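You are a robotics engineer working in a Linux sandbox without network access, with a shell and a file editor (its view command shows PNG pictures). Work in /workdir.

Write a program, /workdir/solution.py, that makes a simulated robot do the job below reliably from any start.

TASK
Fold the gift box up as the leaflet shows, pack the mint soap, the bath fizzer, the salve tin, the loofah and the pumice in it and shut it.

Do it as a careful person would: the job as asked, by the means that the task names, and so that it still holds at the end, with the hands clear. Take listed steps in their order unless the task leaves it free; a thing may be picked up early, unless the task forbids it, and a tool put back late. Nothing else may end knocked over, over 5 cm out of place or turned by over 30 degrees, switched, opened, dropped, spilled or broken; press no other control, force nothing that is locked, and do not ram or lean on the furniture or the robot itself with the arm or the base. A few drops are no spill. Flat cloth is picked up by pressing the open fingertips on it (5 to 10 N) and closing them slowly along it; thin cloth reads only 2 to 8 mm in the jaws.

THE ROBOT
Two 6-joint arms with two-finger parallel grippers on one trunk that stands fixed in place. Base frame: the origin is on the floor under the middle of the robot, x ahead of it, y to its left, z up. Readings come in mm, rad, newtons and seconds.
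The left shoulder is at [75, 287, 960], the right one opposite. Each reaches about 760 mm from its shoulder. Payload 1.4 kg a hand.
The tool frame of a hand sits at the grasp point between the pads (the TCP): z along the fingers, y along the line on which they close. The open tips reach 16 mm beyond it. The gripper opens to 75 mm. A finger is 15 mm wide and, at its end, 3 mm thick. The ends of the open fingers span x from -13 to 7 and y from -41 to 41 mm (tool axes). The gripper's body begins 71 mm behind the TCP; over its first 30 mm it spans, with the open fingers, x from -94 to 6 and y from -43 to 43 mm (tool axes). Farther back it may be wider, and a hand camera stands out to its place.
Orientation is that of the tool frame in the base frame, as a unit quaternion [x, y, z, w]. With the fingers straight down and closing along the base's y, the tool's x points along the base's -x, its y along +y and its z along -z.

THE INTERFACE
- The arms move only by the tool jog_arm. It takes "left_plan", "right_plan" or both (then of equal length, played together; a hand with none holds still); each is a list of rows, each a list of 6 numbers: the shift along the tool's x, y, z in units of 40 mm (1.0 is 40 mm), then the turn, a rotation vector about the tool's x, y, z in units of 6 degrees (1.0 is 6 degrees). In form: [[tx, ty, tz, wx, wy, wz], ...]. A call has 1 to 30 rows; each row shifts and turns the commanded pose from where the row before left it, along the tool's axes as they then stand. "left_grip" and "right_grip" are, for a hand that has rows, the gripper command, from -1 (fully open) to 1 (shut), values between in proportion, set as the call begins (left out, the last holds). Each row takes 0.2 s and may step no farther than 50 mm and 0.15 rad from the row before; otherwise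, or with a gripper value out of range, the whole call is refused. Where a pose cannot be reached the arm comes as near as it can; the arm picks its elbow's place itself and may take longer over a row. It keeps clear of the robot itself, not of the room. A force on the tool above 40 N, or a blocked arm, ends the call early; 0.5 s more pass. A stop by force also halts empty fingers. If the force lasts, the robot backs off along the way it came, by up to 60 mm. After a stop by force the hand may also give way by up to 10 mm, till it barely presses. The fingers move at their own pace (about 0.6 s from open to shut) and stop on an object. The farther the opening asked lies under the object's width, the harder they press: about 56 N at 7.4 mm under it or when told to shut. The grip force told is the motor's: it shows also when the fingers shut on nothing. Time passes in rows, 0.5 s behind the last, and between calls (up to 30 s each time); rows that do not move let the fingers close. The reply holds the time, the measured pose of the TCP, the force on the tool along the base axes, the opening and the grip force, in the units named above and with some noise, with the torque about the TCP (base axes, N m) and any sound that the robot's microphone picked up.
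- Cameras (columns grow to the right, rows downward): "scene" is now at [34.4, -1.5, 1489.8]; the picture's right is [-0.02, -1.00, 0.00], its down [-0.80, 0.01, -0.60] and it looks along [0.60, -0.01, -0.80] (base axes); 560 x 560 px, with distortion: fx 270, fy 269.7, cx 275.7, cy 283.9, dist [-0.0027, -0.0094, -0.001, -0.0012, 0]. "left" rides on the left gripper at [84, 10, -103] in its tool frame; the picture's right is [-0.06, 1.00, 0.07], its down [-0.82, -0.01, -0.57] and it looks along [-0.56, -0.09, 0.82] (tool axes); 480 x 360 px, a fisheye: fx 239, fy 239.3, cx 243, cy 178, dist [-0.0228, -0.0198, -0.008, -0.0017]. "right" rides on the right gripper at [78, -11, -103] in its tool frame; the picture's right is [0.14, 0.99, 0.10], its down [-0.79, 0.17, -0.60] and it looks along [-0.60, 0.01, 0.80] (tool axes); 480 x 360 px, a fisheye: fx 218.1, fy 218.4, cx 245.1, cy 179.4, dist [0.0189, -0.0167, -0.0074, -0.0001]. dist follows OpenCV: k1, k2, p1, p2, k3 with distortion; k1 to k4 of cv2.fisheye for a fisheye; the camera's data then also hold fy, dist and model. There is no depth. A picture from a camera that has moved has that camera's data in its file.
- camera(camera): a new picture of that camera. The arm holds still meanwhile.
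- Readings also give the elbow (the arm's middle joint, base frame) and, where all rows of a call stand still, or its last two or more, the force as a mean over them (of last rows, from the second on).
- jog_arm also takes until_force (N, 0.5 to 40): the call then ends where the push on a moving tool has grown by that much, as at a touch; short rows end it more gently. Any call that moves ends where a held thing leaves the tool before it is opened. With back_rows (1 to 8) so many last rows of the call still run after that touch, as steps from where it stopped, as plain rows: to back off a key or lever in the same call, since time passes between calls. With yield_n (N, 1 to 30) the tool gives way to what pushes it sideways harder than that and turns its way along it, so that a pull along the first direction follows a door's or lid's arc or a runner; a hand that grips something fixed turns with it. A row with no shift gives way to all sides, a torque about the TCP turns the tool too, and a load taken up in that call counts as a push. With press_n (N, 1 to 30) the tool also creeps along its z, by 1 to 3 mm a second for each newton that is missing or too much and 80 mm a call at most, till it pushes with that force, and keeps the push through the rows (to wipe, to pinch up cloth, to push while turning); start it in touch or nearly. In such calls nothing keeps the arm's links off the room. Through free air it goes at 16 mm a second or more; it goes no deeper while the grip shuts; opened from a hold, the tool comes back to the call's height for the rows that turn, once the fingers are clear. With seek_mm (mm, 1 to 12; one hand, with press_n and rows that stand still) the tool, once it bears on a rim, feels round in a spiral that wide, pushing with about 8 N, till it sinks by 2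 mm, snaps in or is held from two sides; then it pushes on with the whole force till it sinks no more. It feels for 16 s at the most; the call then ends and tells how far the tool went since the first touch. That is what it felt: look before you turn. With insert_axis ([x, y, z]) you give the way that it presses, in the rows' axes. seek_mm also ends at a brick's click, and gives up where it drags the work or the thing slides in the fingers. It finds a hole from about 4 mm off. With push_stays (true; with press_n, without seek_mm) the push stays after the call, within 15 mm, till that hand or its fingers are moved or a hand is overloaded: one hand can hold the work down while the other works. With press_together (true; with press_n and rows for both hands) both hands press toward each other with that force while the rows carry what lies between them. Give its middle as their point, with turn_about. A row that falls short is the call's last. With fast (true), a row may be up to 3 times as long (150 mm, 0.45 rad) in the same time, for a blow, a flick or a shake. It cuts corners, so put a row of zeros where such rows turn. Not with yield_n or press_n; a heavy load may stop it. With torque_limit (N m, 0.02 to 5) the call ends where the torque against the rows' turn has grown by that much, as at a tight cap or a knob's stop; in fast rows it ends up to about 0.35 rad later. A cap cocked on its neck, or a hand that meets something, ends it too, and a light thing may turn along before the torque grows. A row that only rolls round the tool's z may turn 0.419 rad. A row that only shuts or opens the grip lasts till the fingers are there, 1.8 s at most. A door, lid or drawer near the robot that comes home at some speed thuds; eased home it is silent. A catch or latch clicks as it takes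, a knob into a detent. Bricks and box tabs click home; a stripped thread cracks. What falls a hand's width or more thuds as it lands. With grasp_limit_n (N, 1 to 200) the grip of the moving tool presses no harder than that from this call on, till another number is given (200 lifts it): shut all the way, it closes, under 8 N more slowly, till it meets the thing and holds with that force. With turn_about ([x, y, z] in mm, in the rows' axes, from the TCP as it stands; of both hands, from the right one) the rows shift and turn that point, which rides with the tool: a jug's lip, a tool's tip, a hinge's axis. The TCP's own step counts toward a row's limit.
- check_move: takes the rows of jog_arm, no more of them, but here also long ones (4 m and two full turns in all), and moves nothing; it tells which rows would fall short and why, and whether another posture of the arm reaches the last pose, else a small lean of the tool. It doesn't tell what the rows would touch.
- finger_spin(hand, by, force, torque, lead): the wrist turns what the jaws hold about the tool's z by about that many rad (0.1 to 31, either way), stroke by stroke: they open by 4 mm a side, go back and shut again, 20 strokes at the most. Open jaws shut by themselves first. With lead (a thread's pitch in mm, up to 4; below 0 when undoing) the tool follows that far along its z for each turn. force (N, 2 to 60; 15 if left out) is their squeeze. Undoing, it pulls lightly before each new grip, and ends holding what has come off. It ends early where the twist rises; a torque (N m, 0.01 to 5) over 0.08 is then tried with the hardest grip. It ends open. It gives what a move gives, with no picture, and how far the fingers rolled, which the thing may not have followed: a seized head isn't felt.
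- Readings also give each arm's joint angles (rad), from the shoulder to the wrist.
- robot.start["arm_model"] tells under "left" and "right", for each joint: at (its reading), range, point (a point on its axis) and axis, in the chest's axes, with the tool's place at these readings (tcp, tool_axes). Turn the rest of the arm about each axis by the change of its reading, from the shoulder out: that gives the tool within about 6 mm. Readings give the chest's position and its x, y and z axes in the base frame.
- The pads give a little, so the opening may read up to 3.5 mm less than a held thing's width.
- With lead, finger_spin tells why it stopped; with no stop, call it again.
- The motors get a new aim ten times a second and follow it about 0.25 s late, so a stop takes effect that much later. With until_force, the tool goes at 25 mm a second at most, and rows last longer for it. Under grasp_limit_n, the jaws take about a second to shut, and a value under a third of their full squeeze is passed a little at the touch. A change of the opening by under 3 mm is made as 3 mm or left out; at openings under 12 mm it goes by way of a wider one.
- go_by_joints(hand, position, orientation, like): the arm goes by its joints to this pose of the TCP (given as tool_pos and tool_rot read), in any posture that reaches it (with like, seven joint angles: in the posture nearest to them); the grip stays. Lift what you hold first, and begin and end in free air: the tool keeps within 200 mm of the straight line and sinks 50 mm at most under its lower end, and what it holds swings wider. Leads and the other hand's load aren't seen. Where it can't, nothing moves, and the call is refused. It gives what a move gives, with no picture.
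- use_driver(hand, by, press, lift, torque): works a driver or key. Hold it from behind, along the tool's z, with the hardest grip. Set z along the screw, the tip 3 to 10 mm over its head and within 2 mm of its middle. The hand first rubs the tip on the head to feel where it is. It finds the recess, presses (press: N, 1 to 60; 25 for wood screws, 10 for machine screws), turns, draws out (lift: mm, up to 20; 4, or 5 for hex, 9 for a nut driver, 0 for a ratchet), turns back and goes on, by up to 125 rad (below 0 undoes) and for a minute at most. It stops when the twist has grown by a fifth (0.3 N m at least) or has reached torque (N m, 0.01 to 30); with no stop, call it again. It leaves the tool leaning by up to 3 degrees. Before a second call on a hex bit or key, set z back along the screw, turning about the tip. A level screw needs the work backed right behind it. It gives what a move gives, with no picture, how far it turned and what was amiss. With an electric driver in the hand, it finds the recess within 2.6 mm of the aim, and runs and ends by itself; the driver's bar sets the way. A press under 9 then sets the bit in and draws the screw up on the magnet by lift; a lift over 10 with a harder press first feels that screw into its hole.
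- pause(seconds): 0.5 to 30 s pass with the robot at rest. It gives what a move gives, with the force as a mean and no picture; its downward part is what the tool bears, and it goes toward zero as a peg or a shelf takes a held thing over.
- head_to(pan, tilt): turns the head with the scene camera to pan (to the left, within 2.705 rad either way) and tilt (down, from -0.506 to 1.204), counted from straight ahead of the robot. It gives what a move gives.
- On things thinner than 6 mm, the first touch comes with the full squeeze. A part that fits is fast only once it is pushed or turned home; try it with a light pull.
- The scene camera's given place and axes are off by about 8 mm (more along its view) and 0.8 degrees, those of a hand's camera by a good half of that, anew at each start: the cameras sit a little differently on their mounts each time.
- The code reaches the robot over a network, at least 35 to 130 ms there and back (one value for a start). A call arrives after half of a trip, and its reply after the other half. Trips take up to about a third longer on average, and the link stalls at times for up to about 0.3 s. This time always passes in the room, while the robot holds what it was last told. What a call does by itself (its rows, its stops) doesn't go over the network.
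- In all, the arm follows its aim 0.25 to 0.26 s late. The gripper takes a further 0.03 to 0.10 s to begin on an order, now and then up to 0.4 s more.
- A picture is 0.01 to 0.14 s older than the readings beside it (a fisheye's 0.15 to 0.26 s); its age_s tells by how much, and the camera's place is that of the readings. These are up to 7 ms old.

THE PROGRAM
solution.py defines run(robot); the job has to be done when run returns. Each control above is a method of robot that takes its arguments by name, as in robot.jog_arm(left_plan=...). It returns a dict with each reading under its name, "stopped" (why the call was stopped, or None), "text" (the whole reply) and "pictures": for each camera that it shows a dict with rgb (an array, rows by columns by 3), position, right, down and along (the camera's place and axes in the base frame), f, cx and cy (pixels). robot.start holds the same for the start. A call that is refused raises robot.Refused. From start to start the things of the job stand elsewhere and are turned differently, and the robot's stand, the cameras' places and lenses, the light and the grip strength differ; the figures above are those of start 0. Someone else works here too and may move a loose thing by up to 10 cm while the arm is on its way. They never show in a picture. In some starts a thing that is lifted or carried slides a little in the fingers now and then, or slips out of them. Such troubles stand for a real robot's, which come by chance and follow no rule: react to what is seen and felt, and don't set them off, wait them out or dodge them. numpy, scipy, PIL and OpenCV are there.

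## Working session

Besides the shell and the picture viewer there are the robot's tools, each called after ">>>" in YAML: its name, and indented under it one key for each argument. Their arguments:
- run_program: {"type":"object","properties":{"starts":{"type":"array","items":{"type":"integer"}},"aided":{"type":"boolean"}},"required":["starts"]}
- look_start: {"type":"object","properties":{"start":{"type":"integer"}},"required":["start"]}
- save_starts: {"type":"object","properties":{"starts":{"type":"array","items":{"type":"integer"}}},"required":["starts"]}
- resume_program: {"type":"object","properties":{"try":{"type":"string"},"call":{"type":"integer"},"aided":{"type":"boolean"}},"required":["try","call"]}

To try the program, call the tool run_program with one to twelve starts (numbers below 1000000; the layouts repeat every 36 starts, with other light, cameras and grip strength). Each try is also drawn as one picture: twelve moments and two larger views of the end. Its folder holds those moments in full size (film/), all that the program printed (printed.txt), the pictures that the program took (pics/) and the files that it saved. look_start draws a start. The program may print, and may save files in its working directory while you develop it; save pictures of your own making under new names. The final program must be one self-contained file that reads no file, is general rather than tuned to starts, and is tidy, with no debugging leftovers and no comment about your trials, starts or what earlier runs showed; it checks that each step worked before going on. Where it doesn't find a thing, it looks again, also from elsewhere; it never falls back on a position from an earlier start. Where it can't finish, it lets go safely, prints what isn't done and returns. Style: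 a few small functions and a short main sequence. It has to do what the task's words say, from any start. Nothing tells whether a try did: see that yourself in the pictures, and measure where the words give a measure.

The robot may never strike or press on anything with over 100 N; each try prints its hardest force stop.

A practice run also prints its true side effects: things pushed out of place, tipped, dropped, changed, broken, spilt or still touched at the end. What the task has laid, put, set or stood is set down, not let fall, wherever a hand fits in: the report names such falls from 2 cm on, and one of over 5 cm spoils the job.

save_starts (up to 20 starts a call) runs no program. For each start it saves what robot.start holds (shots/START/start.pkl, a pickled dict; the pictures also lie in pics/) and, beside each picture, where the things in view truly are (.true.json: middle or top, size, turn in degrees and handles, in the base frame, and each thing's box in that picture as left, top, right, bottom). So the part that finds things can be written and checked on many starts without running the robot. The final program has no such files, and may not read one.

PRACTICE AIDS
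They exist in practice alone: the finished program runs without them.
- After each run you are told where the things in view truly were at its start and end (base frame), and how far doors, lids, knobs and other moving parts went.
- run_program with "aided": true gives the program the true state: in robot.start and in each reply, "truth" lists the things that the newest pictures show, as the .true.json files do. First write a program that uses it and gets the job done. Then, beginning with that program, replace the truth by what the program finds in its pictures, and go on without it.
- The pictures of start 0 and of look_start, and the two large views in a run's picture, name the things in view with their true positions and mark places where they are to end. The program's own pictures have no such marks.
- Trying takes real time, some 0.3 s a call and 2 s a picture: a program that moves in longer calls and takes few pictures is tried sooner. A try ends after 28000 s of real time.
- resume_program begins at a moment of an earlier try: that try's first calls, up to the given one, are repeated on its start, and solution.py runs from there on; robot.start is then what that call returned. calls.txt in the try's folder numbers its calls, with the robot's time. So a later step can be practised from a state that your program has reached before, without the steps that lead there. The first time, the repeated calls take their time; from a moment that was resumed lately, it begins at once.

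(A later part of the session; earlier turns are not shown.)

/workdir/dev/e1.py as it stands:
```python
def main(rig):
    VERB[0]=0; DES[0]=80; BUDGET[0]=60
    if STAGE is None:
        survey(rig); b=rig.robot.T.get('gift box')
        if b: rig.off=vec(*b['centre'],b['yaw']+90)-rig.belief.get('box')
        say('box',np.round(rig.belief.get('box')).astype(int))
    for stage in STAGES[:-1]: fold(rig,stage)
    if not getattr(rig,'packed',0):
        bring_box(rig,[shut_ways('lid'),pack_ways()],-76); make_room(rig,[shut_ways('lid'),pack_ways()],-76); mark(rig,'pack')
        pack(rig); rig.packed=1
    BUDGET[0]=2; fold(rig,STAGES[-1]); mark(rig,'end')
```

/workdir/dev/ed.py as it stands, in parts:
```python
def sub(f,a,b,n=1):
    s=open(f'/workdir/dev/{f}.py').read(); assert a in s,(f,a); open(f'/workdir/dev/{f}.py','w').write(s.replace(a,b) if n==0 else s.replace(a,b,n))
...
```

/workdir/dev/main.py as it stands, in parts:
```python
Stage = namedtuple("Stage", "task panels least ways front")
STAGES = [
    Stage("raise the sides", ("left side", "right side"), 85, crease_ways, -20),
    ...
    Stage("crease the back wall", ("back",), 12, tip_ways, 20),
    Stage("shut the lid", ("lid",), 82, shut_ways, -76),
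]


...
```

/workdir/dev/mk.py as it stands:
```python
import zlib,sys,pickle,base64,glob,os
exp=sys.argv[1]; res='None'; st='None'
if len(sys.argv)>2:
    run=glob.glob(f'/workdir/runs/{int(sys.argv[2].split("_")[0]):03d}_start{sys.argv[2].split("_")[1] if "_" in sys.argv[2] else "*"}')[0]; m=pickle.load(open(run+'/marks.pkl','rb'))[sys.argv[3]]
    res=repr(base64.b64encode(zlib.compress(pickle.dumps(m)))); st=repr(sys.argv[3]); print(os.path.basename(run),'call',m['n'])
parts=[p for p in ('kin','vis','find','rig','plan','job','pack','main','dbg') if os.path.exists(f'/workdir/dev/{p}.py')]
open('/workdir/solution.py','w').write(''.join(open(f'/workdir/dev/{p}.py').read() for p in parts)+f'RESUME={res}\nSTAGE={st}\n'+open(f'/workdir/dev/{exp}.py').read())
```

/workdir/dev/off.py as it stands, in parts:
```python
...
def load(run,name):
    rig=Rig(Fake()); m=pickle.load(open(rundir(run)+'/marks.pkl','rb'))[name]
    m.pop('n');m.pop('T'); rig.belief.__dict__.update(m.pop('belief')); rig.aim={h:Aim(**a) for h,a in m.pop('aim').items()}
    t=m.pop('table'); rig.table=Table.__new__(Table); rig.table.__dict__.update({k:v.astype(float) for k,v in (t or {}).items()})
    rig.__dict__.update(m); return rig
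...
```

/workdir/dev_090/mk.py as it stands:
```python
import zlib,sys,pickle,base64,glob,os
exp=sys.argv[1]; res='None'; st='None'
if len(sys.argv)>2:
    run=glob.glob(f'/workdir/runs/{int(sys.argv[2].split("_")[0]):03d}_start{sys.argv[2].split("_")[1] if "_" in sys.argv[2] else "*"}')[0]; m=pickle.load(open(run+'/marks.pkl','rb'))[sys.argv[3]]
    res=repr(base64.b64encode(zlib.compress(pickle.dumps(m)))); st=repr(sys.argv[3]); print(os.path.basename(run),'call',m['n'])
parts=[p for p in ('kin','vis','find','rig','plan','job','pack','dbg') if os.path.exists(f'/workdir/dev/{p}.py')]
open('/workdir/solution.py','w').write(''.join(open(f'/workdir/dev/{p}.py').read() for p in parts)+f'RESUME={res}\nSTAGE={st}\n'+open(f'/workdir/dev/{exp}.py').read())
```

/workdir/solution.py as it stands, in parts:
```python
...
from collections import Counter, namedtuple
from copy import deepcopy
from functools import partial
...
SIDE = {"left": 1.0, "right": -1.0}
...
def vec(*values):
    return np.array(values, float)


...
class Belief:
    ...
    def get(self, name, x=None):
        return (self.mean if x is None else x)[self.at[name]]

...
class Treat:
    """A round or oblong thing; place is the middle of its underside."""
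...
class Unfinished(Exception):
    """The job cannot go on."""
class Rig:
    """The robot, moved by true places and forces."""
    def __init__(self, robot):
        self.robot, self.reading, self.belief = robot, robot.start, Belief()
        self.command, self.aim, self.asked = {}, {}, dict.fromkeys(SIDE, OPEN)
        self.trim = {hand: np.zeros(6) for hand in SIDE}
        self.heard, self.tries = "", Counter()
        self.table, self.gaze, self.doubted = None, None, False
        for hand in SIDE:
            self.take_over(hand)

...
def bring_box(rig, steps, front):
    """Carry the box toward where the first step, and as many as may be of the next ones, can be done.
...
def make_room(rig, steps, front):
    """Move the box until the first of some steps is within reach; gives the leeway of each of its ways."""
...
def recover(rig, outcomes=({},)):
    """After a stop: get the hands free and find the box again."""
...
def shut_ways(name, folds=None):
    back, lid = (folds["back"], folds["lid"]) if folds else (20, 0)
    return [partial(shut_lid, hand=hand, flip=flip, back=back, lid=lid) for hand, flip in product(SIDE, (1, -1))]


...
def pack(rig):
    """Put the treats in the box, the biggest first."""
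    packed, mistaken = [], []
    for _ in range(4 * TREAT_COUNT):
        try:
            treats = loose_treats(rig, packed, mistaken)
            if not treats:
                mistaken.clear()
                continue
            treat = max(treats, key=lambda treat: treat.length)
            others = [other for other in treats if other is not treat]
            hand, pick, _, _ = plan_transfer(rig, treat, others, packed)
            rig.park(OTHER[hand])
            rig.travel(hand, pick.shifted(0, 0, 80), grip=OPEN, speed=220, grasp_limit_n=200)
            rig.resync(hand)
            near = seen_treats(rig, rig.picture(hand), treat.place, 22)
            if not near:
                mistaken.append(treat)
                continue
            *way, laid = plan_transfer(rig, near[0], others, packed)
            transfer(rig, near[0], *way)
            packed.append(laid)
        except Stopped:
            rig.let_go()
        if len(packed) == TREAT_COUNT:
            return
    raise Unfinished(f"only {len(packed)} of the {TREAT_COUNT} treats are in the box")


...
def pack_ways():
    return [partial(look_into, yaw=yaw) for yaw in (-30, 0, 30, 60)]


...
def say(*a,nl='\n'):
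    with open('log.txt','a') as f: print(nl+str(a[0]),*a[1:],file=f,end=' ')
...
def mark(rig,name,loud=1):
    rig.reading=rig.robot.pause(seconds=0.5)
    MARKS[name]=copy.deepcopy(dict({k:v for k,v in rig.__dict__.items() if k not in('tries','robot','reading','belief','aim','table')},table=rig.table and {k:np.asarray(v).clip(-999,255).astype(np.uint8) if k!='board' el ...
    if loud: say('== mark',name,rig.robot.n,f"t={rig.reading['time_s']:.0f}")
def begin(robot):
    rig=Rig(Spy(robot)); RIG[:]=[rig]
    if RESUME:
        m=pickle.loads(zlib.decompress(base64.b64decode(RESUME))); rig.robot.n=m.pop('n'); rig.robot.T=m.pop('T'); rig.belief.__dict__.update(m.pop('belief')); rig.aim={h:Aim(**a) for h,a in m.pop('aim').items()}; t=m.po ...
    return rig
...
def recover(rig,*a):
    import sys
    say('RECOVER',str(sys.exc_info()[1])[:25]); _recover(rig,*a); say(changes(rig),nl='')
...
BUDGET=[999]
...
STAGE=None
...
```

```bash
cd /workdir; cp -r dev dev_093; cat > /tmp/e.py <<'EOF'
exec(open('/workdir/dev/ed.py').read())
s=open('/workdir/dev/main.py').read()
s+='''

def fill(rig):
    """Stand the box where it can be packed and shut, and pack it."""
    steps = [shut_ways("lid"), pack_ways()]
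    if not rig.packed:
        bring_box(rig, steps, SHUTTING.front)
        make_room(rig, steps, SHUTTING.front)
    pack(rig)


def persist(rig, step):
    """Carry a step through, taking it up again after a stop."""
    for _ in range(3):
        try:
            return step(rig)
        except Stopped:
            recover(rig)
    raise Unfinished("the hands are stopped again and again")


def withdraw(rig):
    for action in (rig.let_go, *[partial(rig.park, hand) for hand in SIDE]):
        with suppress(Stopped):
            action()


def run(robot):
    rig = Rig(robot)
    steps = {"find the blank": survey,
             **{stage.task: partial(fold, stage=stage) for stage in FOLDING},
             "pack the treats": fill,
             SHUTTING.task: partial(fold, stage=SHUTTING)}
    try:
        for task in list(steps):
            persist(rig, steps[task])
            del steps[task]
    except Unfinished as trouble:
        print(f"Not done, as {trouble}: {', '.join(steps)}.")
    finally:
        withdraw(rig)
'''
s=s.replace('STAGES = [','FOLDING = [').replace('''    Stage("shut the lid", ("lid",), 82, shut_ways, -76),
]
''',''']
SHUTTING = Stage("shut the lid", ("lid",), 82, shut_ways, -76)
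STAGES = FOLDING + [SHUTTING]
''')
open('/workdir/dev/main.py','w').write(s)
sub('kin','from copy import','from contextlib import suppress\nfrom copy import')
sub('rig','''        self.heard, self.tries = "", Counter()''','''        self.heard, self.tries, self.packed = "", Counter(), []''')
sub('pack','packed, mistaken = [], []','packed, mistaken = rig.packed, []')
open('/workdir/dev/e1.py','w').write('''def main(rig):
    VERB[0]=0; DES[0]=80; BUDGET[0]=60
    if STAGE is None:
        persist(rig,survey); b=rig.robot.T.get('gift box')
        if b: rig.off=vec(*b['centre'],b['yaw']+90)-rig.belief.get('box')
        say('box',np.round(rig.belief.get('box')).astype(int))
    for stage in FOLDING: persist(rig,partial(fold,stage=stage))
    if len(rig.packed)<5:
        mark(rig,'pack'); persist(rig,fill)
    BUDGET[0]=3; persist(rig,partial(fold,stage=SHUTTING)); mark(rig,'end')
''')
sub('dbg',"'belief','aim','table')},","'belief','aim','table','packed')},packed=[t.__dict__ for t in rig.packed],")
sub('dbg',"rig.__dict__.update(m)","rig.packed=[Treat(**t) for t in m.pop('packed',[]) or []] if not isinstance(m.get('packed'),int) else [Treat((0,0,0),0,40,40)]*5*m.pop('packed'); rig.__dict__.update(m)")
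EOF
python3 /tmp/e.py; grep -n "Refused" dev/*.py | cut -c1-150; python3 dev/mk.py e1; python3 -c "import ast;ast.parse(open('solution.py').read())"; sleep 500; cat /tmp/dry_all.txt; ps aux | grep dry.py | wc -l
```

```text
dev/dbg.py:8:    def __init__(s,robot): s.r=robot; s.Refused=robot.Refused; s.T={}; s.cur={}; s.n=0; s.snd=[]; s.start=s.note(robot.start)
dev/rig.py:210:        except self.robot.Refused:
4
```

>>> run_program:
  starts: [34,2,4,6]
  aided: true

```text
start 34: the program ran to its end; ended at 1420 s after 912 calls; force stops 0; side effects: none; picture: runs/094_start34/film.png
truly, at the start (base frame, mm): gift box middle [465.0, 56.0, 744.0], turned -57.0 degrees; mint soap middle [430.0, -377.0, 762.0], turned 23.0 degrees; gift box inside top [466.0, 57.0, 746.0], turned -57.0 degrees; bath fizzer middle [486.0, -283.0, 764.0], turned -124.0 degrees; salve tin middle [357.0, -352.0, 763.0], turned 91.0 degrees; loofah middle [375.0, -271.0, 765.0]; pumice middle [433.0, -217.0, 763.0], turned 95.0 degrees; gift box inner wall middle [334.0, -31.0, 744.0], turned to -0.0 degrees (shut 90.0, open 0.0); gift box wall top middle [357.0, -16.0, 744.0], turned to -0.0 degrees (shut 90.0, open 0.0); gift box left front ear middle [313.0, 100.0, 744.0], turned to -0.0 degrees (shut 90.0, open 0.0); gift box front wall middle [381.0, 0.0, 744.0], turned to -0.0 degrees (shut 90.0, open 0.0); treats board middle [437.0, -298.0, 748.0], turned 162.0 degrees; gift box left side middle [398.0, 157.0, 744.0], turned to 0.0 degrees (shut 90.0, open 0.0); gift box right front ear middle [446.0, -102.0, 744.0], turned to -0.0 degrees (shut 90.0, open 0.0); gift box right side middle [532.0, -45.0, 744.0], turned to 0.0 degrees (shut 90.0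, open 0.0); gift box left back ear middle [482.0, 212.0, 744.0], turned to 0.0 degrees (shut 90.0, open 0.0)
truly, at the end (base frame, mm): gift box middle [340.0, -27.0, 744.0], turned -8.0 degrees; mint soap middle [282.0, -39.0, 756.0], turned 21.0 degrees; gift box inside top [340.0, -26.0, 746.0], turned -8.0 degrees; bath fizzer middle [401.0, 5.0, 758.0], turned -124.0 degrees; salve tin middle [331.0, -45.0, 756.0], turned 82.0 degrees; loofah middle [412.0, -304.0, 765.0]; pumice middle [388.0, -57.0, 756.0], turned 147.0 degrees; treats board middle [437.0, -298.0, 748.0], turned 162.0 degrees; gift box wall top middle [329.0, -100.0, 794.0], turned to 85.9 degrees (shut 90.0, open 0.0); gift box front wall middle [329.0, -104.0, 769.0], turned to 89.4 degrees (shut 90.0, open 0.0); gift box lid flap middle [364.0, 144.0, 931.0], turned to 4.0 degrees (shut 90.0, open 0.0); gift box inner wall middle [330.0, -96.0, 770.0], turned to 93.3 degrees (shut 90.0, open 0.0)
truly, parts that move: gift box inner wall turns from 90 (shut) to 0 (open) degrees: -0 at the start, -0 to 108.5 on the way, 93.3 at the end; gift box wall top turns from 90 (shut) to 0 (open) degrees: -0 at the start, -0 to 97.8 on the way, 85.9 at the end; gift box left front ear turns from 90 (shut) to 0 (open) degrees: -0 at the start, -31.4 to 150.8 on the way, 89.6 at the end; gift box front wall turns from 90 (shut) to 0 (open) degrees: -0 at the start, -1.1 to 90.5 on the way, 89.4 at the end; gift box left side turns from 90 (shut) to 0 (open) degrees: 0 at the start, 0 to 149 on the way, 88.9 at the end; gift box right front ear turns from 90 (shut) to 0 (open) degrees: -0 at the start, -28.5 to 154.5 on the way, 89.6 at the end; gift box right side turns from 90 (shut) to 0 (open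) degrees: 0 at the start, 0 to 148.4 on the way, 90.3 at the end; gift box left back ear turns from 90 (shut) to 0 (open) degrees: 0 at the start, -31.9 to 152.3 on the way, 88.3 at the end

start 2: the program ran to its end; ended at 766 s after 497 calls; force stops 0; side effects: none; picture: runs/094_start2/film.png
truly, at the start (base frame, mm): gift box middle [379.0, 145.0, 742.0], turned -111.0 degrees; mint soap middle [353.0, -230.0, 760.0], turned 152.0 degrees; gift box inside top [380.0, 144.0, 744.0], turned -111.0 degrees; bath fizzer middle [297.0, -160.0, 761.0], turned 50.0 degrees; salve tin middle [320.0, -274.0, 761.0], turned 171.0 degrees; loofah middle [273.0, -221.0, 762.0]; pumice middle [221.0, -177.0, 760.0], turned 79.0 degrees; gift box right side middle [334.0, 32.0, 742.0], turned to 0.0 degrees (shut 90.0, open 0.0); gift box right front ear middle [239.0, 69.0, 742.0], turned to -0.0 degrees (shut 90.0, open 0.0); gift box right back ear middle [428.0, -5.0, 742.0], turned to 0.0 degrees (shut 90.0, open 0.0); treats board middle [277.0, -213.0, 745.0], turned -114.0 degrees; gift box front wall middle [284.0, 182.0, 742.0], turned to -0.0 degrees (shut 90.0, open 0.0); gift box wall top middle [258.0, 192.0, 742.0], turned to -0.0 degrees (shut 90.0, open 0.0); gift box inner wall middle [233.0, 202.0, 742.0], turned to -0.0 degrees (shut 90.0, open 0.0); gift box back wall middle [473.0, 107.0, 742.0], turned to -0.0 degrees (shut 90.0, open 0.0); gift box right lid wing middle [525.0, -32.0, 742.0], turned to 0.0 degrees (shut 90.0, open 0.0)
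truly, at the end (base frame, mm): gift box middle [353.0, 110.0, 742.0], turned -60.0 degrees; mint soap middle [353.0, -230.0, 760.0], turned 152.0 degrees; gift box inside top [355.0, 110.0, 744.0], turned -60.0 degrees; bath fizzer middle [297.0, -160.0, 761.0], turned 50.0 degrees; salve tin middle [320.0, -274.0, 761.0], turned 171.0 degrees; loofah middle [273.0, -221.0, 762.0]; pumice middle [221.0, -177.0, 760.0], turned 79.0 degrees; treats board middle [277.0, -213.0, 745.0], turned -114.0 degrees; gift box left lid wing middle [473.0, 305.0, 742.0], turned to 0.1 degrees (shut 90.0, open 0.0); gift box left side middle [306.0, 194.0, 767.0], turned to 89.7 degrees (shut 90.0, open 0.0); gift box left back ear middle [383.0, 206.0, 767.0], turned to 89.5 degrees (shut 90.0, open 0.0)
truly, parts that move: gift box right side turns from 90 (shut) to 0 (open) degrees: 0 at the start, 0 to 147.8 on the way, 88.9 at the end; gift box right front ear turns from 90 (shut) to 0 (open) degrees: -0 at the start, -27.8 to 155.4 on the way, 89.6 at the end; gift box right back ear turns from 90 (shut) to 0 (open) degrees: 0 at the start, -27.8 to 161.9 on the way, 90.6 at the end; gift box front wall turns from 90 (shut) to 0 (open) degrees: -0 at the start, -0 to 90.6 on the way, 89.6 at the end; gift box wall top turns from 90 (shut) to 0 (open) degrees: -0 at the start, -0 to 98.2 on the way, 70.4 at the end; gift box inner wall turns from 90 (shut) to 0 (open) degrees: -0 at the start, -0 to 110.2 on the way, 106.4 at the end; gift box back wall turns from 90 (shut) to 0 (open) degrees: -0 at the start, -1.3 to 0.5 on the way, -0 at the end; gift box right lid wing turns from 90 (shut) to 0 (open) degrees: 0 at the start, 0 to 0.2 on the way, 0.2 at the end

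start 4: the program ran to its end; ended at 1373 s after 872 calls; force stops 2, the hardest at 46 N; side effects: none; picture: runs/094_start4/film.png
truly, at the start (base frame, mm): gift box middle [402.0, 112.0, 734.0], turned -85.0 degrees; mint soap middle [329.0, -206.0, 751.0], turned 18.0 degrees; gift box inside top [403.0, 112.0, 735.0], turned -85.0 degrees; bath fizzer middle [431.0, -239.0, 753.0], turned -47.0 degrees; salve tin middle [373.0, -111.0, 752.0], turned -178.0 degrees; loofah middle [464.0, -149.0, 754.0]; pumice middle [510.0, -245.0, 751.0], turned 14.0 degrees; treats board middle [430.0, -203.0, 737.0], turned 66.0 degrees; gift box inner wall middle [246.0, 98.0, 734.0], turned to -0.0 degrees (shut 90.0, open 0.0); gift box wall top middle [273.0, 100.0, 734.0], turned to -0.0 degrees (shut 90.0, open 0.0); gift box front wall middle [301.0, 103.0, 734.0], turned to -0.0 degrees (shut 90.0, open 0.0); gift box right front ear middle [311.0, -18.0, 734.0], turned to -0.0 degrees (shut 90.0, open 0.0); gift box left front ear middle [289.0, 223.0, 734.0], turned to -0.0 degrees (shut 90.0, open 0.0); gift box right side middle [413.0, -9.0, 734.0], turned to 0.0 degrees (shut 90.0, open 0.0); gift box left side middle [391.0, 232.0, 734.0], turned to 0.0 degrees (shut 90.0, open 0.0); gift box back wall middle [503.0, 121.0, 734.0], turned to -0.0 degrees (shut 90.0, open 0.0)
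truly, at the end (base frame, mm): gift box middle [349.0, 41.0, 734.0], turned -3.0 degrees; mint soap middle [399.0, -10.0, 745.0], turned 172.0 degrees; gift box inside top [349.0, 43.0, 735.0], turned -3.0 degrees; bath fizzer middle [378.0, 31.0, 747.0], turned -119.0 degrees; salve tin middle [348.0, -3.0, 746.0], turned -28.0 degrees; loofah middle [328.0, 54.0, 748.0]; pumice middle [299.0, 6.0, 745.0], turned 39.0 degrees; treats board middle [430.0, -203.0, 737.0], turned 66.0 degrees; gift box lid middle [354.0, 131.0, 841.0], turned to 53.3 degrees (shut 90.0, open 0.0); gift box left lid wing middle [260.0, 117.0, 839.0], turned to 87.7 degrees (shut 90.0, open 0.0)
truly, parts that move: gift box inner wall turns from 90 (shut) to 0 (open) degrees: -0 at the start, -0 to 110.4 on the way, 89.8 at the end; gift box wall top turns from 90 (shut) to 0 (open) degrees: -0 at the start, -0.2 to 97.3 on the way, 89.3 at the end; gift box front wall turns from 90 (shut) to 0 (open) degrees: -0 at the start, -0 to 90.2 on the way, 89.4 at the end; gift box right front ear turns from 90 (shut) to 0 (open) degrees: -0 at the start, -29.1 to 154.5 on the way, 89.6 at the end; gift box left front ear turns from 90 (shut) to 0 (open) degrees: -0 at the start, -29.9 to 138.7 on the way, 89.6 at the end; gift box right side turns from 90 (shut) to 0 (open) degrees: 0 at the start, 0 to 148.5 on the way, 89.2 at the end; gift box left side turns from 90 (shut) to 0 (open) degrees: 0 at the start, 0 to 148.7 on the way, 89.2 at the end; gift box back wall turns from 90 (shut) to 0 (open) degrees: -0 at the start, -1.4 to 91.2 on the way, 90.6 at the end

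start 6: the program ran to its end; ended at 1544 s after 940 calls; force stops 0; side effects: none; picture: runs/094_start6/film.png
truly, at the start (base frame, mm): gift box middle [385.0, 301.0, 732.0], turned -51.0 degrees; mint soap middle [546.0, 33.0, 751.0], turned -23.0 degrees; gift box inside top [386.0, 302.0, 734.0], turned -51.0 degrees; bath fizzer middle [612.0, 45.0, 752.0], turned -101.0 degrees; salve tin middle [496.0, -38.0, 751.0], turned -172.0 degrees; loofah middle [597.0, -48.0, 753.0]; pumice middle [532.0, -116.0, 751.0], turned -6.0 degrees; gift box front wall middle [306.0, 237.0, 732.0], turned to -0.0 degrees (shut 90.0, open 0.0); gift box wall top middle [285.0, 220.0, 732.0], turned to -0.0 degrees (shut 90.0, open 0.0); gift box inner wall middle [263.0, 203.0, 732.0], turned to -0.0 degrees (shut 90.0, open 0.0); gift box right front ear middle [382.0, 143.0, 732.0], turned to -0.0 degrees (shut 90.0, open 0.0); gift box right side middle [461.0, 207.0, 732.0], turned to 0.0 degrees (shut 90.0, open 0.0); gift box left front ear middle [229.0, 331.0, 732.0], turned to -0.0 degrees (shut 90.0, open 0.0); gift box left side middle [309.0, 395.0, 732.0], turned to 0.0 degrees (shut 90.0, open 0.0); gift box back wall middle [464.0, 365.0, 732.0], turned to -0.0 degrees (shut 90.0, open 0.0); gift box right back ear middle [539.0, 271.0, 732.0], turned to 0.0 degrees (shut 90.0, open 0.0)
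truly, at the end (base frame, mm): gift box middle [344.0, 87.0, 732.0], turned -2.0 degrees; mint soap middle [300.0, 71.0, 745.0], turned -140.0 degrees; gift box inside top [344.0, 88.0, 734.0], turned -2.0 degrees; bath fizzer middle [407.0, 99.0, 745.0], turned -37.0 degrees; salve tin middle [287.0, 129.0, 744.0], turned 35.0 degrees; loofah middle [346.0, 104.0, 746.0]; pumice middle [394.0, 56.0, 744.0], turned 160.0 degrees; gift box left back ear middle [278.0, 163.0, 757.0], turned to 89.4 degrees (shut 90.0, open 0.0); gift box back wall middle [347.0, 164.0, 757.0], turned to 87.5 degrees (shut 90.0, open 0.0)
truly, parts that move: gift box front wall turns from 90 (shut) to 0 (open) degrees: -0 at the start, -0.8 to 90.4 on the way, 89.5 at the end; gift box wall top turns from 90 (shut) to 0 (open) degrees: -0 at the start, -0.1 to 97.3 on the way, 82.6 at the end; gift box inner wall turns from 90 (shut) to 0 (open) degrees: -0 at the start, -0 to 109.7 on the way, 96.5 at the end; gift box right front ear turns from 90 (shut) to 0 (open) degrees: -0 at the start, -36.2 to 149.6 on the way, 89.6 at the end; gift box right side turns from 90 (shut) to 0 (open) degrees: 0 at the start, 0 to 150.1 on the way, 90.2 at the end; gift box left front ear turns from 90 (shut) to 0 (open) degrees: -0 at the start, -41.8 to 148.3 on the way, 89.6 at the end; gift box left side turns from 90 (shut) to 0 (open) degrees: 0 at the start, 0 to 151.5 on the way, 89.9 at the end; gift box back wall turns from 90 (shut) to 0 (open) degrees: -0 at the start, -1.5 to 88.7 on the way, 87.5 at the end
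```

```bash
cd /workdir; dev/L 4; cat /tmp/dry_all.txt
```

```text
##### 094_start2 
box [383 145 740 -22]  ls=18
45 lift L 12 ls > ls=30  ls=65 ls=88 rs=18 rs=30/34 rs=65 rs=88
175 tuck L lfe 75 > lfe=85  [324 134 -20]
215 tuck R rbe 0 > rbe=92/96 
238 tuck L lbe 25 > lbe=93/98  [360 115 30]
279 tuck R rfe 75 > rfe=89 
302 tip L front > front=20 
321 roll R 33 
RECOVER the fingers missed front=90/85 top=70/0 inner=108/0 lfe=90 lbe=90/98 
353 lock L > front=90 top=70/75 inner=108 
367 lock R > 
381 lock L > 
395 lock R > 
410 lock R > 
428 lock R > 
442 lock L > 
456 lock L > 
470 lock R > 
484 lock L > 
END the card does not stay folded 
##### 094_start34 
box [461 57 741 34] 
27 lift L -22 ls > ls=16 
44 lift L 22 ls > ls=31 ERR [-6 -5 3 0] 
61 scoop L -22 ls > ls=64 
81 carry ll [360 229 -10] >  ls=89 rs=18 rs=30 rs=65
170 bend L rs > lbe=-15 rs=88 rfe=-13 rbe=-14 
189 tuck L lfe 75 > lfe=86 
212 tuck L lbe 25 > lbe=-14/-10 ERR [8 -3 0 1] 
235 tuck L lbe 25 > 
258 tuck L lbe 50 > lbe=87/94  [432 134 -40]
299 tuck L rfe 75 > rfe=88  [408 115 -40]
339 tuck R rbe 0 > rbe=93/102  [432 115 -20]
380 tip L front > front=23 ERR [8 -1 0 0]  [432 115 -20]
417 roll R 33 ~~ 448 click, click > front=90 top=81 inner=98 lfe=90 
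457 carry rr [300 20 50] >  rw=0/5
494 carry lr [288 248 -10] > ERR [-7 -3 1 0]  lw=6
530 lift L lw > lw=28 rw=0  lw=65
568 bend L lw !! 581 L hand out of reach, approached as far as the arm can row 13 (row 13: joint 4 at its end (1 is at the shoulder); sho !! 585 L hand out of reach, approached as far as the arm can row 4 (row 4: joint 4 at its end (1 is at the shoulder); short !! 588 L hand out of reach, approached as far as the arm can row 6 (row 6: joint 4 at its end (1 is at the shoulder); short > lw=88  rw=8 rw=27 rw=65 rw=90
677 lift L flap !! 678 L hand out of reach, approached as far as the arm can row 16 (row 16: joint 4 at its end (1 is at the shoulder); sho > flap=24 
698 carry ll [360 96 70] > rs=90 ERR [-13 2 3 0]  flap=66/71
736 tip L back > back=22 
== mark pack 755 t=1169  [348 96 80]
778 take R [-293 -116 9] lean0 pumi [0 -3 10] put [-25 -48] [0 -2 -4] 
799 take R [-455 -140 9] lean0 mint [3 -2 9] put [-29 52] [0 2 -5] 
820 take R [-355 -74 9] lean0 loof [-1 1 11] put [31 20] [5 5 58] 
842 take R [-356 -167 9] lean30 bath [7 -16 10] put [31 -52] [8 0 -3] 
863 take R [-440 -67 9] lean0 salv [2 -1 9] put [-25 4] [1 3 -5] 
882 shut L !! 898 row 4 (R hand): the held thing L the tool; the commande 
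RECOVER the lid does not go down <s#143:28> top=86/81 inner=93/99 back=73/88 lid=21/89 flap=4/86 lw=76/86 
== mark end 912 t=1420 
##### 094_start4 
box [406 116 731 5]  ls=18
44 lift L -12 ls > ls=31  ls=63 rs=17 rs=29
115 carry ll [360 248 -10] >  rs=65 ls=88 rs=88
189 tuck L lfe 100 > lfe=78 
212 tuck L lbe 25 > lbe=92/96  [384 172 25]
252 tuck R rfe 75 > rfe=88  [276 267 60]
293 tuck L rbe 50 <r#53:44> 
RECOVER the box is not where it w 
303 tuck L rbe 85 <r#55:51> > rbe=96/100  [360 191 35]
344 tip L front > front=18 ls=85/89 
363 roll R 22 ~~ 394 click, click > front=89 top=84 inner=95/99 ls=90 lfe=90 
403 carry ll [252 286 0] >  lw=25 lw=41 lw=65 lw=90 rw=24 rw=41 rw=65 rw=90 flap=23
589 carry lr [324 267 90] >  flap=67
627 bend L flap > flap=72 rs=90 
645 tip L back > back=22/17 
== mark pack 663 t=1027  [336 96 90]
686 take R [-301 25 9] lean0 mint [6 -5 8] put [-29 -52] [4 2 -5] 
709 take R [-341 -151 9] lean0 pumi [0 -6 8] put [-21 48] [8 -4 -5] 
731 take R [-338 -77 9] lean0 bath [5 -3 10] put [31 -24] [1 0 -3] 
752 take R [-248 -115 9] lean20 loof [4 -2 11] put [35 40] [5 1 -2] 
778 take R [-207 -23 9] lean8 salv [4 -3 9] put [-29 -4] [1 3 -8] 
793 shut L !! 801 row 1 (R hand): the held thing L the tool; the commande !! 808 row 8 (L hand): the force on the tool passed its limit at 4 
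RECOVER stopped in row 8 (L ha top=90/81 inner=89/99 back=20 lid=30/38 
817 shut L !! 833 row 3 (L hand): the force on the tool passed its limit at 4 
RECOVER stopped in row 3 (L ha lw=86/92 rw=86/91 
842 shut L !! 859 row 4 (R hand): the held thing L the tool; the commande <s#136:44> <r#135:59> > back=91/63 lid=53/41 flap=-8/73 rbe=108/101 
END budget 
##### 094_start6 
box [371 299 730 40]  ls=18
45 lift L 12 ls > ls=28  ls=63 rs=16 rs=27
116 scoop L rs <s#25:56> > rs=66 
136 bend L rs <s#28:52> > rs=89 rfe=-18 rbe=-18 
157 carry ll [312 362 -30] <s#31:41> <s#32:51> > 
178 bend L ls <s#35:46> <s#36:54> > ls=90 lfe=-21/-16 lbe=-21/-16 
205 tuck L lfe 100 <s#40:45> <s#41:53> > lfe=84/94 lbe=-21 
232 tuck L lbe 50 <s#45:48> <s#46:54> > lbe=85/92 
259 carry lr [276 362 100] > lfe=84/91 
278 tuck L rbe 50 > rbe=91/96 
301 tuck L rfe 75 <r#54:37> 
RECOVER the box is not where it w 
311 tuck L rfe 100 <r#56:35> > rfe=85/94 
334 tip L front <s#62:55> > front=18 
353 carry lr [360 191 35] <s#65:57> > 
371 roll R 22 ~~ 401 click, click <s#70:42> <r#69:47> > front=90 top=82 inner=97 lfe=90 rfe=90 
414 carry ll [264 286 0] <s#74:39> <s#75:52> > lfe=90/85 rs=90/94 rfe=90/84 
435 lift L lw <s#78:50> <s#79:58> > lw=18 
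456 lift L lw <s#82:49> > lw=34 
478 scoop L lw <s#86:49> <s#87:59> > lw=65 
502 bend L lw <s#90:42> <s#91:48> <s#92:54> > lw=90 
527 lift L rw <s#95:43> <s#96:54> > rw=21 
548 lift L rw <s#99:46> > rs=90 rw=35 
569 scoop L rw <s#103:55> > lbe=84 rw=65 
590 bend L rw > front=90 top=82/91 inner=97/109 rw=90  flap=22
627 carry lr [324 267 90] <s#112:56> > rs=90 
645 scoop L flap <s#115:56> > top=82/76 inner=97/124 flap=67 
668 tip L back > back=23 
== mark pack 686 t=1077 
687 carry lr [336 96 90] <s#121:59> > <s#122:59> 
710 take L [-76 -208 9] lean30 mint [2 9 10] put [-21 48] [3 -8 -3] 
731 take R [-220 -183 9] lean10 pumi [-3 -3 10] <r#127:1> !! 748 row 1 (R hand): the held thing L the tool; the commande 
758 take R [-223 -112 2] lean0 pumi [-3 -5 7] tilt180 put [-29 -52] [1 4 -5] tilt180 
778 take L [-208 -206 9] lean8 salv [3 2 9] put [43 56] [-7 0 -8] 
800 take L [-126 -337 9] lean38 bath [1 15 11] put [31 -48] [-16 5 -3] !! 834 L hand out of reach, approached as far as the arm can row 15 (row 15: the arm would meet the robot's body; short by 
863 take R [-219 -307 9] lean30 loof [2 3 12] put [11 0] [0 0 -2] 
878 carry lr [336 96 90] <l#152:46> 
RECOVER the box is not where it w !! 886 R hand out of reach, approached as far as the arm can row 4 (row 4: the arm would meet the other arm; short by 3.0 m 
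891 carry lr [336 96 90] <l#154:49> > lbe=85 
908 shut L !! 926 row 4 (R hand): the held thing L the tool; the commande > back=88/93 lid=94/85 flap=86/71 lbe=89/85 
== mark end 940 t=1544 
5 [275 277 86] **over
9 [431 202 49] **ears
carries [6, 6, 4, 5, 5, 8, 6, 5, 6, 2, 5, 6, 6, 6, 5, 5, 5, 5, 6, 5, 5, 6, 5, 7, 6, 6, 7, 5, 6, 6, 5, 4, 7, 5, 8, 6] time 84
```

```bash
cd /workdir; cat dev/T | head -30; dev/T 94_2 321-366
```

```text
#!/usr/bin/env python3
import sys,pickle,glob,numpy as np
r=sys.argv[1].split('_'); T=pickle.load(open(glob.glob('/workdir/runs/%03d_start%s/trace.pkl'%(int(r[0]),r[1]))[0],'rb'))
A=lambda k:''.join(w[0] for w in k.split()) if ' ' in k else k
I=lambda v:','.join('%.0f'%x for x in np.round(v)+0.0)
last={}; lb=''
for e in T:
    ch={k:v for k,v in e['folds'].items() if abs(v-last.get(k,0))>1.5}; last.update(ch)
    if any(int(a.split('-')[0])<=e['n']<=int(a.split('-')[-1]) for a in sys.argv[2:]):
        b=' '.join(e['box'].split())
        print(e['n'],e['h'][0],I(e['aim']),'d',I(e['pos']-e['aim']),'F',I(e['F']),'w%.0f'%e['w'],' '.join('%s=%.0f'%(A(k),v) for k,v in ch.items()),b if b[:-2]!=lb[:-2] else ''); lb=b or lb
322 l 25,10,93 d -1,1,1 F -6,5,0 w0  [-3 2 3] 0.5
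326 l 25,10,3 d 4,1,-2 F -1,2,20 w0  [-2 5 3] -0.1
327 r -150,-185,110 d -2,-3,-1 F -3,1,-1 w75  
328 r -181,-45,110 d -1,1,-2 F 2,0,-1 w75  
332 r -181,-45,14 d 1,0,3 F -2,-1,2 w75  [-2 3 3] 0.5
333 r -118,-45,56 d 6,1,6 F 1,1,-1 w75 front=54 top=7 inner=6 ls=87 
334 r -80,-45,68 d -1,2,3 F -8,0,0 w50 front=84 top=4 inner=3 
336 r -160,-45,115 d -1,-1,-2 F -3,0,-2 w50 top=1 inner=1 
337 r -155,-45,62 d 2,1,3 F -2,-1,1 w0 front=45 
338 r -135,-45,68 d -13,0,-1 F -2,0,4 w0  
339 r -40,-45,53 d -4,0,-4 F 1,2,3 w42 rfe=92 front=91 top=94 inner=12 ls=90 
340 r -81,-45,18 d 3,-1,0 F -5,0,7 w42 top=98 inner=37 
342 r -80,-45,8 d 2,-1,6 F -5,-1,9 w26 rfe=91 inner=59 [-1 3 3] 0.5
343 r -72,-45,8 d 7,1,7 F 4,-2,4 w26  
346 l 46,19,96 d -2,3,-5 F -1,0,-2 w20 top=71 inner=110 lfe=90 lbe=90 [-1 3 4] 0.5
348 r -73,-67,102 d -2,0,-2 F 1,0,-1 w28  [-2 3 3] 0.5
349 l 131,446,203 d -2,-1,0 F -6,-2,-3 w20  
350 r -356,-474,203 d 3,0,-2 F 1,1,0 w28  
354 l -71,0,103 d -1,3,4 F -2,4,-1 w0  [-1 1 3] 0.6
358 l -71,0,63 d 0,1,3 F 0,-1,0 w0  [-2 3 3] 0.5
359 l -71,0,63 d -1,1,-1 F -1,2,2 w0  
360 l -71,0,53 d 1,1,2 F 1,-3,17 w0  
361 l -71,0,113 d -2,-1,-3 F 0,1,-2 w0  
364 l 131,447,203 d -1,2,1 F -5,-1,-3 w0  
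```

```bash
cd /workdir; sed -n '341,349p' runs/094_start2/calls.txt | cut -c1-260; dev/T 94_2 367-497 | grep -E "top=|inner=|,53 " | head -24; ls runs/094_start2 runs/094_start2/film; cat dev/W dev/P dev/F | head -60
```

```text
341 567.7 s jog_arm
342 568.5 s jog_arm
343 569.2 s jog_arm
344 570.2 s jog_arm
345 571.2 s jog_arm
346 572.8 s jog_arm
347 573.8 s jog_arm
348 575.2 s jog_arm
349 578.2 s jog_arm
374 r -71,0,53 d -1,1,2 F -5,-2,17 w0 inner=108 
388 l -71,0,53 d 1,-1,2 F 1,-2,18 w0  
403 r -71,0,53 d 0,-1,1 F 0,1,17 w0  
421 r -71,0,53 d 2,1,2 F -7,-3,16 w0  
435 r -71,0,53 d -1,-1,2 F 3,2,16 w0  
449 l -71,0,53 d 1,1,1 F 0,1,16 w0  
463 l -71,0,53 d 2,0,2 F -1,3,16 w0  [0 4 4] 0.5
477 r -71,0,53 d 0,-1,2 F -4,-2,15 w0 inner=106 
491 l -71,0,53 d 1,0,1 F 1,0,18 w0  
runs/094_start2:
calls.txt
film
film.png
log.pkl
log.txt
marks.pkl
pics
printed.txt
solution.py
trace.pkl

runs/094_start2/film:
00_0s.png
01_42s.png
02_89s.png
03_122s.png
04_195s.png
05_277s.png
06_400s.png
07_495s.png
08_584s.png
09_636s.png
10_714s.png
11_766s.png
#!/usr/bin/env python3
exec(open('/workdir/dev/ev.py').read().split("if __name__")[0])
ims=[]
for a in sys.argv[1:]:
    r,i=a.split(':'); e=logs(r)[int(i)]; B=Belief(); B.mean=e.get('after',e['before'][0]); im=overlay(B,view_of(e),0)
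    ims.append(cv2.resize(im[130:400,80:440],(480,360)) if im.shape[0]==560 else im)
mont(ims,3 if len(ims)!=4 else 2,'/tmp/a.png',1,sys.argv[1:])
#!/usr/bin/env python3
import cv2,glob,sys,os
sys.path.insert(0,'/workdir/dev')
from mont import mont
run=sorted(glob.glob('/workdir/runs/*'))[-1] if sys.argv[1]=='-' else glob.glob(f'/workdir/runs/*{sys.argv[1]}*')[-1]
f=sorted(glob.glob(run+'/pics/*.png')); ix=[int(a) for a in sys.argv[2:]]
if not ix: print([(i,os.path.basename(x)[:-4]) for i,x in enumerate(f)]); sys.exit()
im=[cv2.imread(f[i]) for i in ix]
mont([cv2.resize(i[170:350,160:400],(480,360),interpolation=cv2.INTER_CUBIC) if i.shape[0]==560 else i for i in im],min(3,len(ix)) if len(ix)!=4 else 2,'/tmp/a.png',1,[os.path.basename(f[i]) for i in ix])
#!/usr/bin/env python3
import cv2,glob,sys,os
sys.path.insert(0,'/workdir/dev')
from mont import mont
run=sorted(glob.glob('/workdir/runs/*'))[-1] if sys.argv[1]=='-' else glob.glob(f'/workdir/runs/*{sys.argv[1]}*')[-1]
f=sorted(glob.glob(run+'/film/*')); ix=[int(a) for a in sys.argv[2:]]
print([os.path.basename(x)[:-4] for x in f])
im=[cv2.imread(f[i]) for i in ix]; h,w=im[0].shape[:2]
mont([i[int(h*.17):int(h*.62),int(w*.28):int(w*.68)] for i in im],min(3,len(ix)),'/tmp/a.png',1.8,[os.path.basename(f[i]) for i in ix])
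```

```bash
cd /workdir; grep loof runs/094_start34/log.txt; dev/T 94_34 820-838 882-912; echo; dev/T 94_4 793-872
```

```text
820 take right [-355  -74    9] 47x47 y100 s0.92 lean0 loof [-1  1 11] y100 put [31 20]  [ 5  5 58] y99 
821 r -355,-74,87 d 0,-1,2 F 0,-1,-1 w67  [-1 -1 11] -0.4
822 r -355,-74,50 d 0,-2,2 F 0,1,2 w67  
823 r -355,-74,50 d 0,1,0 F -1,2,0 w67  
824 r -355,-74,22 d -1,-1,1 F 1,0,2 w67  
826 r -355,-74,80 d -2,0,-2 F 0,0,-1 w22  
827 r 31,20,80 d 1,0,1 F -8,4,0 w22  
830 r 31,20,44 d 1,0,2 F 2,-2,1 w22  [ 0 0 11] -0.9
831 r 31,20,44 d -1,1,-1 F 1,0,0 w22  
832 r 31,20,44 d 0,0,1 F 4,-2,-1 w22  
833 r 31,20,16 d 1,-1,4 F 1,0,0 w22  
835 r 31,20,106 d -2,0,-5 F 2,1,-2 w55  
836 r -578,-11,208 d -2,3,1 F 3,4,-2 w55  
883 r -68,-10,122 d -1,1,-3 F -3,3,0 w30  [-2 -1 10] -0.3
887 r -68,-10,78 d 0,0,1 F 1,0,2 w30  [-1 0 10] -0.0
888 r -68,-10,52 d -2,2,-1 F 0,0,4 w30  
889 r -68,-10,52 d -3,2,-4 F -1,0,13 w24  [ 1 -1 11] -0.0 tilt1
890 l 292,0,140 d 3,2,2 F -3,4,0 w0  [ 1 -1 12] -0.0 tilt1
892 l 292,0,70 d 2,1,3 F 2,-3,0 w0  
893 l 175,0,168 d -5,-1,-1 F 2,-2,0 w0 lid=9 [ 0 -1 11] -1.0
894 l 52,0,173 d -1,2,-1 F 2,2,0 w0 inner=94 top=85 lid=11 [ 0 -1 13] -1.0 tilt2
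895 l -16,0,132 d 10,2,11 F 8,3,11 w0 lid=41 
896 r -68,-10,52 d -3,3,-2 F -1,-1,5 w23  
897 l -34,0,101 d 26,3,43 F 14,3,25 w0 lw=83 [-1 -1 14] -1.0 tilt2
899 r -68,-10,52 d -18,10,-18 F -4,3,1 w21 ls=89 lw=78 [-22 -12 10] -3.0
899 r -68,-10,52 d -18,10,-18 F -4,3,1 w21  
900 l -43,0,72 d 5,-23,59 F 15,8,33 w0  [-44 -27 10] -10.0
901 r -85,-10,82 d -33,16,-25 F -5,0,-3 w21 back=91 flap=55 [-66 -43 10] -18.0
902 r -138,-10,122 d -4,5,-5 F 2,-2,-2 w21 lbe=98 lw=76 flap=-9 [-85 -40 10] -18.0
903 l -48,0,52 d 8,-61,35 F 8,1,22 w0  
905 l -33,7,149 d 1,-2,-8 F 0,-3,-2 w20 back=73 lid=26 rbe=99 flap=3 [-121 0 10] 2.0
907 r -155,-8,219 d 0,3,-4 F 0,3,-3 w41 lbe=88 rbe=93 
908 l 441,190,208 d -4,-1,-5 F -5,3,-3 w20 lid=21 
909 r -578,-20,208 d 2,-1,-1 F 1,1,-2 w41  

794 r -69,-10,122 d 0,1,-3 F 2,-5,-2 w30  [-4 7 3] -0.9
798 r -68,-10,77 d 1,0,3 F -2,-1,3 w30  [-2 7 3] -1.0
799 r -68,-10,77 d 0,-1,1 F 0,-1,0 w30  
800 r -68,-10,52 d -2,0,-2 F 1,-2,4 w30  
802 r -68,-10,52 d 2,-2,-5 F 3,1,8 w23 inner=89 top=90 back=17 [5 2 3] -3.0
802 r -68,-10,52 d 2,-2,-5 F 3,1,8 w23  
803 l 293,0,137 d 2,2,2 F -2,1,2 w0 lid=-3 
805 l 293,0,67 d 2,-1,2 F 0,0,1 w0  
806 l 175,0,168 d 14,-3,7 F 8,-2,9 w0 lid=19 [-9 0 3] -4.0
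807 l 52,0,173 d -4,3,3 F 1,2,0 w0 lid=62 
810 l 51,17,283 d -6,-2,-10 F -1,1,-2 w20 back=20 lw=88 lid=72 rw=88 [-12 -1 3] -3.0
812 r -116,-12,135 d 0,3,-7 F 1,1,-1 w42  
813 l 469,82,210 d -8,-1,-18 F -6,4,-1 w20  
814 r -571,69,210 d 3,1,7 F 0,-2,0 w42 lid=30 
818 r -68,-10,122 d -2,3,-5 F -2,5,2 w30  [-9 11 3] -2.0
822 r -68,-10,78 d 1,0,1 F 0,0,1 w30  [-5 8 3] -1.6
823 r -68,-10,78 d 1,0,0 F 0,1,1 w30  
824 r -68,-10,52 d -2,1,-4 F 0,-2,2 w30  
825 r -68,-10,52 d -4,2,-6 F -1,1,9 w23  [-7 8 3] -1.6
826 l 235,0,210 d -6,-1,-10 F -2,3,-1 w0  
828 l 235,0,140 d -1,-1,2 F 0,0,2 w0  
829 l 86,0,167 d -7,3,1 F -1,-3,0 w0 lid=58 
830 l 2,0,150 d 20,3,19 F 10,3,14 w0 lid=66 [-9 7 7] -1.6 tilt4
831 l -16,0,132 d 39,2,28 F 18,5,24 w0  [-11 6 4] -2.6 tilt1
832 r -68,-10,52 d -8,0,-6 F -1,-3,3 w23 rw=86 [-14 3 3] -3.6
835 l 45,14,275 d -7,-2,-9 F 1,0,-1 w20 back=23 lw=86 [-14 3 7] -3.6 tilt3
837 r -117,-7,134 d 2,3,-4 F 1,0,-2 w42  [-14 3 3] -3.6
838 l 473,102,211 d -12,-4,-23 F -3,2,-2 w20  
839 r -566,65,211 d 2,1,3 F 3,3,-2 w42 lid=31 
843 r -69,-10,122 d -1,3,-2 F -2,4,1 w30  [-9 13 3] -1.8
847 r -68,-10,78 d 1,0,2 F 1,-3,-2 w30  [-5 8 3] -1.6
848 r -68,-10,78 d 0,0,1 F 0,0,0 w30  
849 r -68,-10,52 d -3,1,-3 F 2,0,4 w30  
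850 r -68,-10,52 d -3,1,-6 F 2,-1,7 w23  [-6 9 3] -0.6
851 l 235,0,210 d -9,-2,-13 F 0,4,-1 w0  [ 1 6 31] -2.6 tilt22
853 l 235,0,140 d -2,-1,3 F -1,3,0 w0 back=25 
854 l 86,0,167 d -10,3,1 F 0,0,0 w0 back=32 lid=37 [-7 5 45] -2.6 tilt34
855 l 2,0,150 d 2,4,0 F 2,1,1 w0 back=78 lid=52 [-14 5 49] -2.6 tilt37
856 l -16,0,132 d 12,4,9 F 7,4,9 w0 back=91 lbe=96 lid=42 flap=78 [-13 5 47] -2.6 tilt36
857 r -68,-10,52 d -14,2,-20 F 0,1,0 w22 lid=44 flap=72 [-15 5 44] -2.6 tilt33
858 l -34,0,101 d 33,0,1 F 8,0,8 w0 lbe=108 rbe=108 lid=59 flap=7 [-24 3 20] -3.6 tilt13
860 r -68,-10,52 d -22,6,-18 F -3,2,1 w22 back=85 lbe=92 lid=62 [-31 5 3] -1.6
860 r -68,-10,52 d -22,6,-18 F -3,2,1 w22  
861 l -43,0,72 d 14,0,15 F 8,2,16 w0 back=90 lid=67 flap=-63 [-33 4 3] -0.6
862 r -84,-10,82 d -12,6,-14 F -1,-1,-2 w22 lid=73 flap=-66 [-34 4 3] -0.6
863 r -138,-10,122 d 1,-1,-3 F 2,-2,-1 w22 lid=78 flap=-11 
864 l -48,0,52 d 11,1,3 F 4,-2,16 w0 lid=89 rw=88 flap=-18 
866 l -48,0,182 d 1,0,-4 F 0,1,-4 w0 lid=58 flap=-8 [-36 4 3] -0.6
869 l 478,124,211 d -2,-3,-3 F -5,3,-3 w0 lid=53 
870 r -560,52,211 d 0,-1,-2 F 1,2,0 w22  
```

```bash
cd /workdir; python3 - <<'EOF'
import pickle,glob,json
for r in ['091_start14','092_start11','093_start12','094_start34','094_start4','094_start6']:
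    T=pickle.load(open(f'/workdir/runs/{r}/trace.pkl','rb'))
    for w in ('left wing','right wing'):
        s=[(e['n'],e['folds'].get(w,0)) for e in T]; m=max(s,key=lambda a:a[1]); o=[];l=0
        for n,v in s:
            if n>=m[0] and abs(v-l)>0.7: o.append(f'{n}:{v:.1f}'); l=v
        print(r,w[0],' '.join(o[:12]))
import numpy as np
S={}
for f in glob.glob('/workdir/shots/*/pics/*scene*.true.json'):
    d=json.load(open(f)); d=d if isinstance(d,list) else d.get('things',d)
    for t in d:
        if t['name'] in('loofah','pumice','mint soap','salve tin','bath fizzer'): S.setdefault(t['name'],[]).append(t['size'])
for k,v in S.items(): print(k,np.min(v,0),np.max(v,0))
EOF
```

```text
091_start14 l 493:151.5 495:90.5 828:89.7
091_start14 r 550:151.5 552:90.2
092_start11 l 474:151.3 476:89.8
092_start11 r 513:152.3 515:89.9
093_start12 l 539:151.5 541:90.0
093_start12 r 594:151.8 596:89.8
094_start34 l 581:147.1 583:89.5 585:87.7 895:87.0 897:83.0 899:77.7 900:76.3
094_start34 r 667:151.2 669:90.1
094_start4 l 488:151.4 490:90.3 810:88.1 831:87.1 835:86.2 858:87.1
094_start4 r 562:151.0 564:90.1 810:87.7 831:86.5 835:85.7 860:87.1
094_start6 l 510:151.6 512:90.0
094_start6 r 599:151.5 601:90.0Traceback (most recent call last):
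  File "<stdin>", line 14, in <module>
KeyError: 'size'
```

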